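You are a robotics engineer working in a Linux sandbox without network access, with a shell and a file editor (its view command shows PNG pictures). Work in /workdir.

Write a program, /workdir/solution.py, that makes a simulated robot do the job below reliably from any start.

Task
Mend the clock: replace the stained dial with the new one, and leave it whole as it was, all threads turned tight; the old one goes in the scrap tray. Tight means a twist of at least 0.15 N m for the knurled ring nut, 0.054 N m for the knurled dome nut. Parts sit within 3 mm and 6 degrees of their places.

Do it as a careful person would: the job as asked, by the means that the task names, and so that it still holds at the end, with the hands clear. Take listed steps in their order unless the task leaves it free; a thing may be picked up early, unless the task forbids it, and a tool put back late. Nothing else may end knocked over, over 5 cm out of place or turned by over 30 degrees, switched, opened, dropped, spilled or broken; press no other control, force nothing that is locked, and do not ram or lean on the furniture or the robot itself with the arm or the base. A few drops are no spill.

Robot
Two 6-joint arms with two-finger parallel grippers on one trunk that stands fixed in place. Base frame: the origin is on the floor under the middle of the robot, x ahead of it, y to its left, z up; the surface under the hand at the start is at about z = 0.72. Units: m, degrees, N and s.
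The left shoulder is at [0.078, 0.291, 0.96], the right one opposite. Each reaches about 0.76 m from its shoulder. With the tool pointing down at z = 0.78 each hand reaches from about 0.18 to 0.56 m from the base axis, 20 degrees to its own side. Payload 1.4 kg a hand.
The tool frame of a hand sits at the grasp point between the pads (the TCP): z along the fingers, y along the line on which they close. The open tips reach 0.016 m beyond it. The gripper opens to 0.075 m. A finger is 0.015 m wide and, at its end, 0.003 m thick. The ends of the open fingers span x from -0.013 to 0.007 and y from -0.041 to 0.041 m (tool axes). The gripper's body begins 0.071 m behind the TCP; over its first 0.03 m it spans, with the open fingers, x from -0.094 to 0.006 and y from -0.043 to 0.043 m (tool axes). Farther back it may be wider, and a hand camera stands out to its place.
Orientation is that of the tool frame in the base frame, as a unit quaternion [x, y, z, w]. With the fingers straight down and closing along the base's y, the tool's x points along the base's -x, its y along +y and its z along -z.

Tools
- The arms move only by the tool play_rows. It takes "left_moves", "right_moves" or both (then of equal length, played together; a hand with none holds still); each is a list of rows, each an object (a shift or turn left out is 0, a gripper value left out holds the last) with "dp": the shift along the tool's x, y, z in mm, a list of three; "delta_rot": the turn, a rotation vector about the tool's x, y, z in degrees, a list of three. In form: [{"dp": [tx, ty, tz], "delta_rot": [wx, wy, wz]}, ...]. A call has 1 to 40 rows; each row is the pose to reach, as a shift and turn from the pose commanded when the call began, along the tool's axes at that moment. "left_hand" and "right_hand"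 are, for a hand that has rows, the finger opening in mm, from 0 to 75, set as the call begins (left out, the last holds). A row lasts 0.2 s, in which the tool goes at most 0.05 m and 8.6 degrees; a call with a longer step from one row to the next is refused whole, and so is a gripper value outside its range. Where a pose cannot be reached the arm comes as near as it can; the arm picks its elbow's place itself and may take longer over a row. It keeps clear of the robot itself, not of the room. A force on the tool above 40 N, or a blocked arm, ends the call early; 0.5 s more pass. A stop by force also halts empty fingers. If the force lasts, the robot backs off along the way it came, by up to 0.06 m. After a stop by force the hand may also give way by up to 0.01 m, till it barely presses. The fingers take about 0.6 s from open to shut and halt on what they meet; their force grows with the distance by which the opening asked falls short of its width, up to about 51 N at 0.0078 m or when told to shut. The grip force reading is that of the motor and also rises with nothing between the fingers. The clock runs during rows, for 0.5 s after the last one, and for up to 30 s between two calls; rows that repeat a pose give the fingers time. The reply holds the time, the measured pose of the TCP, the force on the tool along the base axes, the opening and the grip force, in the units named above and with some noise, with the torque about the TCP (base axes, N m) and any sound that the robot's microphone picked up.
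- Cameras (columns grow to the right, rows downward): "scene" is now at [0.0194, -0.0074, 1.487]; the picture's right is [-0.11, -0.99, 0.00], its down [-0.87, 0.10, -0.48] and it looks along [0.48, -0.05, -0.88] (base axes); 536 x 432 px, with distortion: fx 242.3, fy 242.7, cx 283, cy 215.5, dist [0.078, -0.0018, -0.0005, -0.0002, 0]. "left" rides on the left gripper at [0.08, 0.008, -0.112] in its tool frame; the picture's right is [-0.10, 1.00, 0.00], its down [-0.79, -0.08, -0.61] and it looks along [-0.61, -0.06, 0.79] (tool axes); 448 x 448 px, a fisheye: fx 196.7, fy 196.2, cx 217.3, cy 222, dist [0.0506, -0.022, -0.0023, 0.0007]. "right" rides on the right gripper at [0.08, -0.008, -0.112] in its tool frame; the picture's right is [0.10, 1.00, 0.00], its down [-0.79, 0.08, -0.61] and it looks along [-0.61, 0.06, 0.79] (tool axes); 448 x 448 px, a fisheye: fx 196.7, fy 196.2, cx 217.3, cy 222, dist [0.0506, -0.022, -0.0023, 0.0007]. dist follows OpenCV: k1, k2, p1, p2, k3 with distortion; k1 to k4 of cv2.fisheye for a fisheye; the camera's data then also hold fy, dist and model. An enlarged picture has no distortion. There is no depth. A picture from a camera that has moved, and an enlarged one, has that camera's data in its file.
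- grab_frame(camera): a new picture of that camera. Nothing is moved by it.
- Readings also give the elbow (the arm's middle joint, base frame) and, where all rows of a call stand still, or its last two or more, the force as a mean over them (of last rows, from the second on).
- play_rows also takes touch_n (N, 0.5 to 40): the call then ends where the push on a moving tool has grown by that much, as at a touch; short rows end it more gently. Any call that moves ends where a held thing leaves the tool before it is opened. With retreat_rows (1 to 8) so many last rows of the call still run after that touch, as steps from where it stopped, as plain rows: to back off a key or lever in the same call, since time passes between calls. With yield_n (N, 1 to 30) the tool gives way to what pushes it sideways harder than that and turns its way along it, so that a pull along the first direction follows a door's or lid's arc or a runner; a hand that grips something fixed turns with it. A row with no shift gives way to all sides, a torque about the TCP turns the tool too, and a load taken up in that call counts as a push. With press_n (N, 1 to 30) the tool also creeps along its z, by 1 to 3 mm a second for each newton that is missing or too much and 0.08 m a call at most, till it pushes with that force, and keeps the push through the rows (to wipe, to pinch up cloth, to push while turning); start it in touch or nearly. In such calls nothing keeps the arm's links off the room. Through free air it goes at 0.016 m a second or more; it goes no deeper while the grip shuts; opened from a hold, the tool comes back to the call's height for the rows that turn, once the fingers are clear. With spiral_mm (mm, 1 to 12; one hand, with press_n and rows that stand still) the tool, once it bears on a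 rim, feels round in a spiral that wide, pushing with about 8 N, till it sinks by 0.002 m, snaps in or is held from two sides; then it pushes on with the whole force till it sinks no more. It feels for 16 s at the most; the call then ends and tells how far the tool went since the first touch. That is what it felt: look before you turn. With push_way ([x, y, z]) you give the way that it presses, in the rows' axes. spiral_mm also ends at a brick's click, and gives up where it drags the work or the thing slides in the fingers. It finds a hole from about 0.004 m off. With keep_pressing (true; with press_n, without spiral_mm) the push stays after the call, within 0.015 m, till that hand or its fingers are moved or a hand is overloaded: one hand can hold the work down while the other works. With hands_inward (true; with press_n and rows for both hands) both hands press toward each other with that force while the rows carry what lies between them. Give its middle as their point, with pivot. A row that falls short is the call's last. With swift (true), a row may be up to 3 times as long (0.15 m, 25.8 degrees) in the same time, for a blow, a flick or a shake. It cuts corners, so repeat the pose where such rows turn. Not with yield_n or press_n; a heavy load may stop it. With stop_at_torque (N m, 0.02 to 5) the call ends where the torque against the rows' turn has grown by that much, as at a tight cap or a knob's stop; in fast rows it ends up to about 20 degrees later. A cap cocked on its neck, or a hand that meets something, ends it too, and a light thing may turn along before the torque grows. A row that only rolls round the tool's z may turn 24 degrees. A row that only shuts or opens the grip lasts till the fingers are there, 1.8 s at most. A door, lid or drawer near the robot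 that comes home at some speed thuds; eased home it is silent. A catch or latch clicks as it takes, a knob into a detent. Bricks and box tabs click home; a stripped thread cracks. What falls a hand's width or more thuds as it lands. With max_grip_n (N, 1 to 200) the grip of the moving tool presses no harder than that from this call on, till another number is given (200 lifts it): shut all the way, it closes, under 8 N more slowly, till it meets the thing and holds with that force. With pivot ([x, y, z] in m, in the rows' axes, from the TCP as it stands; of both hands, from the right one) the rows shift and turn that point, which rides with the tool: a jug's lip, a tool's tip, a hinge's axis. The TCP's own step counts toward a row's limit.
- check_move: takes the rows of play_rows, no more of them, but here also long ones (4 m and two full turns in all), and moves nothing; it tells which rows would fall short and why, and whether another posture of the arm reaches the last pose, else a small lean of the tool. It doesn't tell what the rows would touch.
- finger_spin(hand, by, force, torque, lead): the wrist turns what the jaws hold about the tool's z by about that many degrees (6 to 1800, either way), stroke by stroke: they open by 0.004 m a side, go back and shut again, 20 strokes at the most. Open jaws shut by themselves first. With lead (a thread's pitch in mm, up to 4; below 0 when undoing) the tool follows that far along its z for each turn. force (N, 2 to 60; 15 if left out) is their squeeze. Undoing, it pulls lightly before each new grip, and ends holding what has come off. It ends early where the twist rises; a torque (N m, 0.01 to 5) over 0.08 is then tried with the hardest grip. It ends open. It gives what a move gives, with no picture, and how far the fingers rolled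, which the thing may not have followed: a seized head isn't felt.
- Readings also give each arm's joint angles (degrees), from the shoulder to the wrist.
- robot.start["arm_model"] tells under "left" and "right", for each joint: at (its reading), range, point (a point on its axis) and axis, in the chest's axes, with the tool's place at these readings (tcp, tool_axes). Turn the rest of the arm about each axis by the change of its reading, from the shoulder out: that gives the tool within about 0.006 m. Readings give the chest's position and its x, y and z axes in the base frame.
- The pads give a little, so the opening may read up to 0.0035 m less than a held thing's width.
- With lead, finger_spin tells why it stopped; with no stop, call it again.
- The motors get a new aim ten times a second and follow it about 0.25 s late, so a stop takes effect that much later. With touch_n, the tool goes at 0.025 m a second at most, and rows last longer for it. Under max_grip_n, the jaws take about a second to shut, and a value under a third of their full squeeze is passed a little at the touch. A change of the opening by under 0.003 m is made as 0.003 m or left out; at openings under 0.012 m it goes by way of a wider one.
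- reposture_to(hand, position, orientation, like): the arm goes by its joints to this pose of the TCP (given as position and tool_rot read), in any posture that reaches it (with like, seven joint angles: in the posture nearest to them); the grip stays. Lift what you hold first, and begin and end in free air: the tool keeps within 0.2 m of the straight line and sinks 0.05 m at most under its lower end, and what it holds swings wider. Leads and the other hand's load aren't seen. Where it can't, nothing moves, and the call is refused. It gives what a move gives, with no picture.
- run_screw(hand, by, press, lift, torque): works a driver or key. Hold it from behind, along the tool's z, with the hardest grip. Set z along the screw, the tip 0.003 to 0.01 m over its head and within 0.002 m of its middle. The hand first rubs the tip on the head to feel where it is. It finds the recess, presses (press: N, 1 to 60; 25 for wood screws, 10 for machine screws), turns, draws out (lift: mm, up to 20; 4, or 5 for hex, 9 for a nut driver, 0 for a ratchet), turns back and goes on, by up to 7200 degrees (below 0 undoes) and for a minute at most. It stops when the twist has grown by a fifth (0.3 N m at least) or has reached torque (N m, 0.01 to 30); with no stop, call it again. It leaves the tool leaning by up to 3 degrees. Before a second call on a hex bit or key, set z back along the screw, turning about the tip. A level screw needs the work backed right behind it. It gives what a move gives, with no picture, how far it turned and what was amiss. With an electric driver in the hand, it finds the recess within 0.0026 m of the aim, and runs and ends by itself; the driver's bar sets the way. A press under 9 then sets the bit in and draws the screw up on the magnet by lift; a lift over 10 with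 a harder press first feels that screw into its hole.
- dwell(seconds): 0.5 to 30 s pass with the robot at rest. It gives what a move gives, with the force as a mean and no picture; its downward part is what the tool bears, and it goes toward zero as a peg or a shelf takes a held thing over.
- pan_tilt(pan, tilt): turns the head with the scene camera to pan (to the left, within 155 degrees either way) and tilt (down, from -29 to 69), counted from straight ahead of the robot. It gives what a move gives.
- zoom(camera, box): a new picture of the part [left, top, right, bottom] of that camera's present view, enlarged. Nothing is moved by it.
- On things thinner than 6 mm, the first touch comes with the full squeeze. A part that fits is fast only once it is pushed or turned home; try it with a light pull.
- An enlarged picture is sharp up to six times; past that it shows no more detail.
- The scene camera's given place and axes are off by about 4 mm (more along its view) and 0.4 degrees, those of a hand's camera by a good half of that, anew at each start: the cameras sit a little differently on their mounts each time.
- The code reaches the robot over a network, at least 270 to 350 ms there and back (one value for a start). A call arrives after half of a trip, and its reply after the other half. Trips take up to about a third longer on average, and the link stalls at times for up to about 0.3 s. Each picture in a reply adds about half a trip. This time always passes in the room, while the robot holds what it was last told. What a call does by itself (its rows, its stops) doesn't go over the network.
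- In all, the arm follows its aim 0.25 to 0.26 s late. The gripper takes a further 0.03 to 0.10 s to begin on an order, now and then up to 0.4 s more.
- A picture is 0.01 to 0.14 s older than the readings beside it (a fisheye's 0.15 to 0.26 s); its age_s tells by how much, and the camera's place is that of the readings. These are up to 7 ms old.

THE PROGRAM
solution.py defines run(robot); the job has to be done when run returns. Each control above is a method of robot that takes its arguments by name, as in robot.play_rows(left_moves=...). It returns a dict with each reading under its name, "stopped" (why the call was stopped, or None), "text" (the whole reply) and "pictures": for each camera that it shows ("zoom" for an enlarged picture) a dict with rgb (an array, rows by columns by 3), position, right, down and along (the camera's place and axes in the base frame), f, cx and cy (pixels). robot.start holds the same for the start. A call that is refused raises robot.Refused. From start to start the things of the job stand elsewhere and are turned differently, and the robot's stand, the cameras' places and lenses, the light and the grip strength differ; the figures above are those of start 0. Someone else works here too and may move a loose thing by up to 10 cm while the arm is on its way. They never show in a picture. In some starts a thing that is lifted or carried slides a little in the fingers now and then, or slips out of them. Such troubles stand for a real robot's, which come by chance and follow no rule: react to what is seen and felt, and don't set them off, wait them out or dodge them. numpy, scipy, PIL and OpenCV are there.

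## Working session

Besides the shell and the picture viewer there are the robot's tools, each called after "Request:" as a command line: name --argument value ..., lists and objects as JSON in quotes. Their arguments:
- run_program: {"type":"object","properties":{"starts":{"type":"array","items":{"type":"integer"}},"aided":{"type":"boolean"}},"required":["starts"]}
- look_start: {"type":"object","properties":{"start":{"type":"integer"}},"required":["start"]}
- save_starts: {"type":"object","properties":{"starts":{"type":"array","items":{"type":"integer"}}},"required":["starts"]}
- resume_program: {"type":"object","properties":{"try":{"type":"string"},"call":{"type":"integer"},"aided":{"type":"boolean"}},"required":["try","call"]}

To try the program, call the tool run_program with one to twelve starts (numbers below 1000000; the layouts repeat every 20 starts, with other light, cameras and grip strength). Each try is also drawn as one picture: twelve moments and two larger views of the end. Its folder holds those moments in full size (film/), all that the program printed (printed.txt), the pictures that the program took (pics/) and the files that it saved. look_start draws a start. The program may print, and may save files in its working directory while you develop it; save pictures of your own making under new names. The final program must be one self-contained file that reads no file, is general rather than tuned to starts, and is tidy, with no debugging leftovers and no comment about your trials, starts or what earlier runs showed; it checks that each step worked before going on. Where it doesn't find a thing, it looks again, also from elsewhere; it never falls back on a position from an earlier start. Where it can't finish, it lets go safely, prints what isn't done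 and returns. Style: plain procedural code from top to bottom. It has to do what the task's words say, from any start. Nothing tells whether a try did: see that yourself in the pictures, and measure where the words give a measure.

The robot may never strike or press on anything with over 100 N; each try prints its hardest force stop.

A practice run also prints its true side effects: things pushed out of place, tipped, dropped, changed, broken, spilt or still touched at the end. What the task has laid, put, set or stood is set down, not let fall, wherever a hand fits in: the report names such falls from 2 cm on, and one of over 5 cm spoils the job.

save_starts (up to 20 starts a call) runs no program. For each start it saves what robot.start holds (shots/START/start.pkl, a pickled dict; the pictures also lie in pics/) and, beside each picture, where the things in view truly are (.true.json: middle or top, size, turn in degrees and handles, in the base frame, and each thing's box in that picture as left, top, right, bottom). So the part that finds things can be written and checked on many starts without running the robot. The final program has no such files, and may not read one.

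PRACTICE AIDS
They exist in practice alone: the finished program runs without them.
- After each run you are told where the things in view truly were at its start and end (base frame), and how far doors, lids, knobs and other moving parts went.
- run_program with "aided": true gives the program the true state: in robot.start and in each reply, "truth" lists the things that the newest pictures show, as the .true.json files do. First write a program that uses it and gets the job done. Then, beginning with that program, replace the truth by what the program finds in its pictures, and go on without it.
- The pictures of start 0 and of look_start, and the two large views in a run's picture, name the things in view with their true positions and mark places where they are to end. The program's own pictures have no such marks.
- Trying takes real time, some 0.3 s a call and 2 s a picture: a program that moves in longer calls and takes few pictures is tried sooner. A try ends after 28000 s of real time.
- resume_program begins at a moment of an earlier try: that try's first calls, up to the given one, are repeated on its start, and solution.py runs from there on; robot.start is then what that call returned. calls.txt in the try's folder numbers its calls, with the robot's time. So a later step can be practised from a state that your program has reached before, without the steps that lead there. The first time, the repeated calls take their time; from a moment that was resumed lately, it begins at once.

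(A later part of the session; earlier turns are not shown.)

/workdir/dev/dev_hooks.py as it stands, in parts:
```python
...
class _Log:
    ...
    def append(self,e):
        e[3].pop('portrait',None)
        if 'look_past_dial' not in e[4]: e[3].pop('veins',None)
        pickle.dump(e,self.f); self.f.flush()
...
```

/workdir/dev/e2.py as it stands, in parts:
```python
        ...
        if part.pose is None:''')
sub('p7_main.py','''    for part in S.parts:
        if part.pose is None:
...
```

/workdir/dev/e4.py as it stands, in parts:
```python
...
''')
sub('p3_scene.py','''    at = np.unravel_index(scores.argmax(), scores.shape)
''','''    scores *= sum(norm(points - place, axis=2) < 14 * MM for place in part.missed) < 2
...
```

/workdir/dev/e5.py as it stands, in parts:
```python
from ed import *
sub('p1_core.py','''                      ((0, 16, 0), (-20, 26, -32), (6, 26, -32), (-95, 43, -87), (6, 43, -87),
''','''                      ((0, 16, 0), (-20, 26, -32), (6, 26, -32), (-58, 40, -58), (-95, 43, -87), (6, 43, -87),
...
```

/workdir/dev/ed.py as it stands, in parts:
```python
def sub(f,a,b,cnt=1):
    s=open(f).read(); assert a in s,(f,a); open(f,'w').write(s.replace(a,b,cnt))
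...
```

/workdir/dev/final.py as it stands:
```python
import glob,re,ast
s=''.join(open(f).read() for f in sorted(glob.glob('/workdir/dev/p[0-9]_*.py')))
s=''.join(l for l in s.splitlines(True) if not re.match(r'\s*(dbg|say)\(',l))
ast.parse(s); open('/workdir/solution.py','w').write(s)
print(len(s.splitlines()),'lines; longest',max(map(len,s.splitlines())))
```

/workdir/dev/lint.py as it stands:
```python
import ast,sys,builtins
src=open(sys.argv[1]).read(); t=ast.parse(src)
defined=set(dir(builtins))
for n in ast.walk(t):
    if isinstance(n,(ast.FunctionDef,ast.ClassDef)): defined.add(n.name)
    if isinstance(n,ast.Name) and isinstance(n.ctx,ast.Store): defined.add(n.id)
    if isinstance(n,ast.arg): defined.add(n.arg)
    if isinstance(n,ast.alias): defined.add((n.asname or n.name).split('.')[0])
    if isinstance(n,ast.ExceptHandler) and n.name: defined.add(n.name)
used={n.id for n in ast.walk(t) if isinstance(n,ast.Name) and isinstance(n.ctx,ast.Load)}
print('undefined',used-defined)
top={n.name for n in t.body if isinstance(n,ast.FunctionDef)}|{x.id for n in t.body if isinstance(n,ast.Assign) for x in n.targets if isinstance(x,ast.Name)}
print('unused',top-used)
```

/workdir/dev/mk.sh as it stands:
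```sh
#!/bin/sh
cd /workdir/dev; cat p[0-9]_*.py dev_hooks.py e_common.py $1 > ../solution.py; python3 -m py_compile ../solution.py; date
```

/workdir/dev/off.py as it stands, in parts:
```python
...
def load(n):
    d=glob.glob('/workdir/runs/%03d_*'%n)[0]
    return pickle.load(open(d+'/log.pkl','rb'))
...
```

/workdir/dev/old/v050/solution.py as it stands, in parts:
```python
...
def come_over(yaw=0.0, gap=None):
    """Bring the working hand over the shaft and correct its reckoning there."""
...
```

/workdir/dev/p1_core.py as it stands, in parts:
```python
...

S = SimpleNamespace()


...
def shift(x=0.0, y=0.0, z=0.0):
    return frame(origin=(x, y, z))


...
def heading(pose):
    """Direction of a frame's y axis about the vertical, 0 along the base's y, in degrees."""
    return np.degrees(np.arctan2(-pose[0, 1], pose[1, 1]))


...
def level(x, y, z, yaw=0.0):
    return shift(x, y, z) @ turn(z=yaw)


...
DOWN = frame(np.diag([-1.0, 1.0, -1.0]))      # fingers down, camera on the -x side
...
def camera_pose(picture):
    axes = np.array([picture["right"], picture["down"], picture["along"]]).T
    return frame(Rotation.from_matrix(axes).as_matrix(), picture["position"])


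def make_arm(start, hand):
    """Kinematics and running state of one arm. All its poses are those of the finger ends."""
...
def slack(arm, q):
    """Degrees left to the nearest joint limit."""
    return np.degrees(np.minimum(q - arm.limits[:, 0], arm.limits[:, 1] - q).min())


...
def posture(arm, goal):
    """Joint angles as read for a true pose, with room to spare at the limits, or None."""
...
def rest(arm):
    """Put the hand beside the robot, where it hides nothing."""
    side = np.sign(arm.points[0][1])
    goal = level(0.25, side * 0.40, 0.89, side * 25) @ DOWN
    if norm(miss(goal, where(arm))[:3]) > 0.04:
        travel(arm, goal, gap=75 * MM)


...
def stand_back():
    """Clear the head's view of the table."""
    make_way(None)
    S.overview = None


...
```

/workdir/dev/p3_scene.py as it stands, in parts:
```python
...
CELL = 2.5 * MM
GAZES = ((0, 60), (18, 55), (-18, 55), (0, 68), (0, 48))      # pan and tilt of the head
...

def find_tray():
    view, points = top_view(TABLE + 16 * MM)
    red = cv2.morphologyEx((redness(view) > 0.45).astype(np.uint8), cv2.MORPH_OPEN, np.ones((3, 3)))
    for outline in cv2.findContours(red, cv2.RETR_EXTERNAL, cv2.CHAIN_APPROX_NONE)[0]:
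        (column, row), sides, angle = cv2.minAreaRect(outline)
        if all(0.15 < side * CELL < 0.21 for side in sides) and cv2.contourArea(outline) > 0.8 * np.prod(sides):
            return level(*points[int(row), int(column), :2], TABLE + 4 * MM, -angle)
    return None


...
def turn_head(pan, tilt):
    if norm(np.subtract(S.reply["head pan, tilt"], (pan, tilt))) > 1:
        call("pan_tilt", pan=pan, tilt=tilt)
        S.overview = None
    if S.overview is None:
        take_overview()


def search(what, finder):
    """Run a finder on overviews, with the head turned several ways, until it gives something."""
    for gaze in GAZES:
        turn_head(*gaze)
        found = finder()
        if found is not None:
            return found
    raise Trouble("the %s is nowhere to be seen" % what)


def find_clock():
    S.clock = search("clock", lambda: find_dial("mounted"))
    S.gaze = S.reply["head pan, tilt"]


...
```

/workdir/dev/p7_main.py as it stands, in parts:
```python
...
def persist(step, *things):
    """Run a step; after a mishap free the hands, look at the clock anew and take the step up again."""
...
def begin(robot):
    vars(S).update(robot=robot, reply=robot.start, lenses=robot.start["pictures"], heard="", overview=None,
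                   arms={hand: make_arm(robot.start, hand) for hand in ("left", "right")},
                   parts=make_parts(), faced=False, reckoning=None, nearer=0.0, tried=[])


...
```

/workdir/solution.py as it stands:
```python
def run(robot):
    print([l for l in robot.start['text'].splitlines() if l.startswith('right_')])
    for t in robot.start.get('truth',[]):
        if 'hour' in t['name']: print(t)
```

```bash
cd /workdir; python3 - <<'E'
import glob,re
import numpy as np
R={}
for f in sorted(glob.glob('runs/04[0-59]*/dbg.txt')):
    what=None;n=0
    for l in open(f):
        if l.startswith('##'): what=l[3:].strip(); n=0
        if l.startswith('lower '): n+=1
        if l.startswith('lowered'):
            o=re.findall(r'\[([^\]]*)\]',l)[3].split()
            R.setdefault(what,[]).append((float(o[2]),n)); n=0
for k,v in R.items(): print(k,len(v),np.percentile([a for a,_ in v],[0,10,50,90,100]).round(1),np.percentile([a for _,a in v],[0,50,90,100]))
E
```

```text
back minute hand 8 [0.1 0.1 0.6 1.3 1.7] [ 4.   6.5 10.3 11. ]
back dome nut 7 [-0.9 -0.6 -0.2  0.2  0.3] [3. 3. 3. 3.]
fit the new dial 28 [-1.3 -0.1  1.2  3.   4.1] [ 8.  12.  20.3 27. ]
put the ring nut back 28 [-1.9 -0.7  0.   0.7  0.9] [ 5.  6. 12. 14.]
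put the hour hand back 28 [-0.3  0.9  1.6  2.7  4.1] [ 5.  10.  18.2 36. ]
put the minute hand back 28 [-0.2  0.3  1.   1.5  1.8] [ 4.   5.  10.9 15. ]
put the dome nut back 28 [-1.1 -0.5 -0.   1.2  2.2] [ 3.  3.  4. 11.]
```

```bash
cd /workdir/dev; python3 - <<'E'
from ed import *
sub('p3_scene.py','''    for outline in cv2.findContours(red, cv2.RETR_EXTERNAL, cv2.CHAIN_APPROX_NONE)[0]:
        (column, row), sides, angle = cv2.minAreaRect(outline)
        if all(0.15 < side * CELL < 0.21 for side in sides) and cv2.contourArea(outline) > 0.8 * np.prod(sides):
''','''    for hull in map(cv2.convexHull, cv2.findContours(red, cv2.RETR_EXTERNAL, cv2.CHAIN_APPROX_NONE)[0]):
        (column, row), sides, angle = cv2.minAreaRect(hull)
        if all(0.16 < side * CELL < 0.21 for side in sides) and cv2.contourArea(hull) > 0.85 * np.prod(sides):
''')
sub('p3_scene.py','''def find_tray():
''','''def find_tray():
    """The red square of the scrap tray, whatever lies in it."""
''')
sub('p3_scene.py','''    """Run a finder on overviews, with the head turned several ways, until it gives something."""
    for gaze in GAZES:
        turn_head(*gaze)
        found = finder()
        if found is not None:
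            return found
''','''    """Run a finder on overviews until it gives something, with the head and the resting hands turned several ways."""
    for _ in range(2):
        for gaze in GAZES:
            turn_head(*gaze)
            found = finder()
            if found is not None:
                return found
        S.spreads.reverse()
        stand_back()
''')
sub('p1_core.py','''    """Put the hand beside the robot, where it hides nothing."""
    side = np.sign(arm.points[0][1])
    goal = level(0.25, side * 0.40, 0.89, side * 25) @ DOWN
''','''    """Swing the hand out beside the robot, where it hides little."""
    x, y, _ = arm.points[0]
    goal = level(x, y, 0.89, np.sign(y) * S.spreads[0]) @ shift(0.205) @ DOWN
''')
sub('p1_core.py','''
S = SimpleNamespace()''','''SPREADS = (38, 65)            # degrees by which resting arms are swung out: as a rule, and for a second look

S = SimpleNamespace()''')
sub('p7_main.py','nearer=0.0, tried=[])','nearer=0.0, tried=[], spreads=list(SPREADS))')
E
python3 final.py; python3 lint.py ../solution.py; sed -n 12,26p ../solution.py
cat > t22.py <<'E'
from off import *
import json
S.nearer=0
E_=[]
for f in sorted(glob.glob('/workdir/runs/0[45]*/pics/*_scene.png')):
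    run=f.split('/')[3]; n=int(os.path.basename(f).split('_')[0])
    if n==0: continue
    p=json.load(open(f[:-3]+'json')); p['rgb']=cv2.imread(f)[...,::-1].copy()
    S.overview=p; S.head=camera_pose(p)
    t=find_tray()
    if t is None: print('none',run,n)
    else: E_.append((heading(t)+22.5)%45-22.5)
print(len(E_),np.percentile(E_,[0,1,50,99,100]))
st=pickle.load(open(glob.glob('/workdir/shots/*/start.pkl')[0],'rb'))
for h in ('left','right'):
    arm=make_arm(st,h); x,y,_=arm.points[0]
    for s in SPREADS:
        g=level(x,y,0.89,np.sign(y)*s)@shift(0.205)@DOWN; q=posture(arm,g)
        print(h,s,g[:3,3],None if q is None else (np.degrees(q),slack(arm,q)))
E
python3 t22.py
cat > tmp.py <<'E'
def main(robot):
    begin(robot); S.n=0; S.what='new dial'
    persist(survey)
    stand_back()
    for k in range(1):
        try: search('nothing',lambda: None)
        except Trouble as t: print(t)
    S.spreads.reverse(); stand_back(); find_clock(); come_over(); stand_back(); find_clock()
    print('ok',S.reply['left_position'],S.reply['right_position'])
E
./mk.sh tmp.py
```

```text
1803 lines; longest 120
undefined set()
unused {'run'}

MM = 0.001
TABLE = 0.72
SLAB = 30 * MM                # height of the case's top over the table
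PLATE = 3 * MM                # height of a dial's face over what it lies on
MOUNTED = TABLE + SLAB + PLATE      # base z of a dial's face on the clock
JOINTS = [0, 1, 3, 4, 5, 6]                                  # the moving ones of the seven read
FRICTION = np.radians([0.2, 0.8, 0.48, 0.34, 0.22, 0.35])    # how far a moving joint trails its command
STIFFNESS = np.array([80, 80, 80, 10, 10, 10])               # of the joints, N m per radian
DOUBT = np.r_[np.radians([1, 1, 1, 2, 2, 2]), 8 * MM, 8 * MM, 4 * MM]      # usual size of an arm's errors and offset
SPREADS = (38, 65)            # degrees by which resting arms are swung out: as a rule, and for a second look

S = SimpleNamespace()


634 [-0. -0.  0.  0.  0.]
left 38 [0.22 0.43 0.89] (array([-38.01,  -2.21, 123.81,  58.4 ,  90.  ,  -0.01]), np.float64(29.59554902638004))
left 65 [0.15 0.49 0.89] (array([-65.01,  -2.21, 123.81,  58.4 ,  90.  ,  -0.01]), np.float64(29.595549026380002))
right 38 [ 0.22 -0.43  0.89] (array([-38.01,  -2.2 , 123.8 ,  58.39,  90.  ,  -0.  ]), np.float64(29.606528356047818))
right 65 [ 0.15 -0.49  0.89] (array([-65.01,  -2.2 , 123.8 ,  58.39,  90.  ,  -0.  ]), np.float64(29.606528356044002))
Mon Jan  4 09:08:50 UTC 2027
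```

Request:
run_program --starts '[319,330,204]' --aided true

```text
start 319: the program ran to its end; ended at 67 s after 51 calls; force stops 0; side effects: none; picture: runs/052_start319/film.png
truly, at the start (base frame, m): new dial middle [0.38, 0.078, 0.727], turned -151.0 degrees; knurled ring nut middle [0.32, -0.14, 0.757], turned -90.0 degrees; hour hand middle [0.332, -0.14, 0.765], turned -90.0 degrees; minute hand middle [0.339, -0.14, 0.774], turned -90.0 degrees; knurled dome nut middle [0.32, -0.14, 0.784], turned -90.0 degrees; stained dial middle [0.32, -0.14, 0.757], turned -90.0 degrees; scrap tray top [0.39, -0.4, 0.724], turned -90.0 degrees; scrap tray middle [0.39, -0.4, 0.734], turned -90.0 degrees; onyx clock case middle [0.314, -0.14, 0.752], turned -90.0 degrees; round gem middle [0.32, -0.61, 0.726], turned -90.0 degrees; small round gem middle [0.32, -0.68, 0.726], turned -90.0 degrees; drop gem middle [0.248, -0.679, 0.726], turned 60.0 degrees; square gem middle [0.39, -0.68, 0.726], turned -110.0 degrees; rose attar vial middle [0.31, 0.345, 0.75], turned -78.0 degrees; leaflet middle [0.661, -0.154, 0.853], turned -96.0 degrees
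truly, at the end (base frame, m): new dial middle [0.38, 0.078, 0.727], turned -151.0 degrees; knurled ring nut middle [0.32, -0.14, 0.757], turned -90.0 degrees; hour hand middle [0.332, -0.14, 0.765], turned -90.0 degrees; minute hand middle [0.339, -0.14, 0.774], turned -90.0 degrees; knurled dome nut middle [0.32, -0.14, 0.784], turned -90.0 degrees; stained dial middle [0.32, -0.14, 0.757], turned -90.0 degrees; scrap tray top [0.39, -0.4, 0.724], turned -90.0 degrees; khus attar vial middle [0.26, 0.425, 0.75], turned -55.0 degrees; rose attar vial middle [0.31, 0.345, 0.75], turned -78.0 degrees; round gem middle [0.32, -0.61, 0.726], turned -90.0 degrees; attar gift stand middle [0.34, 0.605, 0.732], turned -90.0 degrees; drop gem middle [0.248, -0.679, 0.726], turned 60.0 degrees; jasmine attar vial middle [0.39, 0.425, 0.75], turned -110.0 degrees; scrap tray middle [0.39, -0.4, 0.734], turned -90.0 degrees; small round gem middle [0.32, -0.68, 0.726], turned -90.0 degrees; square gem middle [0.39, -0.68, 0.726], turned -110.0 degrees
the nothing is nowhere to be seen
ok [0.1459, 0.4862, 0.9068] [0.1536, -0.4728, 0.9069]

start 330: the program ran to its end; ended at 74 s after 50 calls; force stops 0; side effects: none; picture: runs/052_start330/film.png
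truly, at the start (base frame, m): new dial middle [0.602, 0.169, 0.727], turned 18.0 degrees; stained dial middle [0.481, 0.028, 0.757], turned -135.0 degrees; scrap tray top [0.346, -0.205, 0.724], turned -135.0 degrees; scrap tray middle [0.346, -0.205, 0.734], turned -135.0 degrees; onyx clock case middle [0.477, 0.033, 0.752], turned -135.0 degrees; round gem middle [0.148, -0.304, 0.726], turned -135.0 degrees; leaflet middle [0.658, -0.258, 0.853], turned -146.0 degrees; square gem middle [0.148, -0.403, 0.726], turned -155.0 degrees
truly, at the end (base frame, m): new dial middle [0.602, 0.169, 0.727], turned 18.0 degrees; knurled ring nut middle [0.481, 0.028, 0.757], turned -135.0 degrees; hour hand middle [0.489, 0.02, 0.765], turned -135.0 degrees; minute hand middle [0.494, 0.015, 0.774], turned -135.0 degrees; knurled dome nut middle [0.481, 0.028, 0.784], turned -135.0 degrees; stained dial middle [0.481, 0.028, 0.757], turned -135.0 degrees; scrap tray top [0.346, -0.205, 0.724], turned -135.0 degrees; round gem middle [0.148, -0.304, 0.726], turned -135.0 degrees; necklace setting block middle [-0.042, -0.495, 0.736], turned -135.0 degrees; leaflet middle [0.204, -0.742, 0.853], turned -135.0 degrees; scrap tray middle [0.346, -0.205, 0.734], turned -135.0 degrees
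the nothing is nowhere to be seen
ok [0.1499, 0.4827, 0.9063] [0.1449, -0.4866, 0.9083]

start 204: the program ran to its end; ended at 67 s after 49 calls; force stops 0; side effects: none; picture: runs/052_start204/film.png
truly, at the start (base frame, m): new dial middle [0.275, 0.202, 0.727], turned 134.0 degrees; knurled ring nut middle [0.32, -0.09, 0.757], turned -90.0 degrees; hour hand middle [0.332, -0.09, 0.765], turned -90.0 degrees; minute hand middle [0.339, -0.09, 0.774], turned -90.0 degrees; knurled dome nut middle [0.32, -0.09, 0.784], turned -90.0 degrees; stained dial middle [0.32, -0.09, 0.757], turned -90.0 degrees; scrap tray top [0.39, -0.35, 0.724], turned -90.0 degrees; onyx clock case middle [0.314, -0.09, 0.752], turned -90.0 degrees; scrap tray middle [0.39, -0.35, 0.734], turned -90.0 degrees; round gem middle [0.32, -0.56, 0.726], turned -90.0 degrees; leaflet middle [0.667, -0.14, 0.853], turned -80.0 degrees; small round gem middle [0.32, -0.63, 0.726], turned -90.0 degrees; square gem middle [0.39, -0.63, 0.726], turned -110.0 degrees; drop gem middle [0.248, -0.629, 0.726], turned 60.0 degrees; rose attar vial middle [0.31, 0.395, 0.75], turned -78.0 degrees
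truly, at the end (base frame, m): new dial middle [0.275, 0.202, 0.727], turned 134.0 degrees; knurled ring nut middle [0.32, -0.09, 0.757], turned -90.0 degrees; hour hand middle [0.332, -0.09, 0.765], turned -90.0 degrees; minute hand middle [0.339, -0.09, 0.774], turned -90.0 degrees; knurled dome nut middle [0.32, -0.09, 0.784], turned -90.0 degrees; stained dial middle [0.32, -0.09, 0.757], turned -90.0 degrees; scrap tray top [0.39, -0.35, 0.724], turned -90.0 degrees; khus attar vial middle [0.26, 0.475, 0.75], turned -55.0 degrees; rose attar vial middle [0.31, 0.395, 0.75], turned -78.0 degrees; drop gem middle [0.248, -0.629, 0.726], turned 60.0 degrees; round gem middle [0.32, -0.56, 0.726], turned -90.0 degrees; small round gem middle [0.32, -0.63, 0.726], turned -90.0 degrees; jasmine attar vial middle [0.39, 0.475, 0.75], turned -110.0 degrees; attar gift stand middle [0.34, 0.655, 0.732], turned -90.0 degrees; scrap tray middle [0.39, -0.35, 0.734], turned -90.0 degrees; square gem middle [0.39, -0.63, 0.726], turned -110.0 degrees
the nothing is nowhere to be seen
ok [0.1483, 0.4862, 0.9078] [0.1455, -0.4871, 0.906]
```

```bash
cd /workdir; python3 dev/final.py; cd dev; python3 lint.py ../solution.py; mkdir -p old/v053; cp p*.py ../solution.py old/v053/; wc ../solution.py; head -40 ../solution.py
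```

```text
1803 lines; longest 120
undefined set()
unused {'run'}
 1803 10996 78490 ../solution.py
"""Mend the onyx clock: swap the stained dial for the new one and put nuts and hands back."""
from contextlib import suppress
from itertools import product
from types import SimpleNamespace

import cv2
import numpy as np
from numpy.linalg import inv, norm
from scipy.optimize import least_squares
from scipy.spatial.transform import Rotation
from scipy.special import erf

MM = 0.001
TABLE = 0.72
SLAB = 30 * MM                # height of the case's top over the table
PLATE = 3 * MM                # height of a dial's face over what it lies on
MOUNTED = TABLE + SLAB + PLATE      # base z of a dial's face on the clock
JOINTS = [0, 1, 3, 4, 5, 6]                                  # the moving ones of the seven read
FRICTION = np.radians([0.2, 0.8, 0.48, 0.34, 0.22, 0.35])    # how far a moving joint trails its command
STIFFNESS = np.array([80, 80, 80, 10, 10, 10])               # of the joints, N m per radian
DOUBT = np.r_[np.radians([1, 1, 1, 2, 2, 2]), 8 * MM, 8 * MM, 4 * MM]      # usual size of an arm's errors and offset
SPREADS = (38, 65)            # degrees by which resting arms are swung out: as a rule, and for a second look

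S = SimpleNamespace()


class Trouble(Exception):
    """A step can't be finished."""


# ---------------------------------------------------------------- frames

def frame(rotation=np.eye(3), origin=(0, 0, 0)):
    pose = np.eye(4)
    pose[:3, :3], pose[:3, 3] = rotation, origin
    return pose


def shift(x=0.0, y=0.0, z=0.0):
    return frame(origin=(x, y, z))
```

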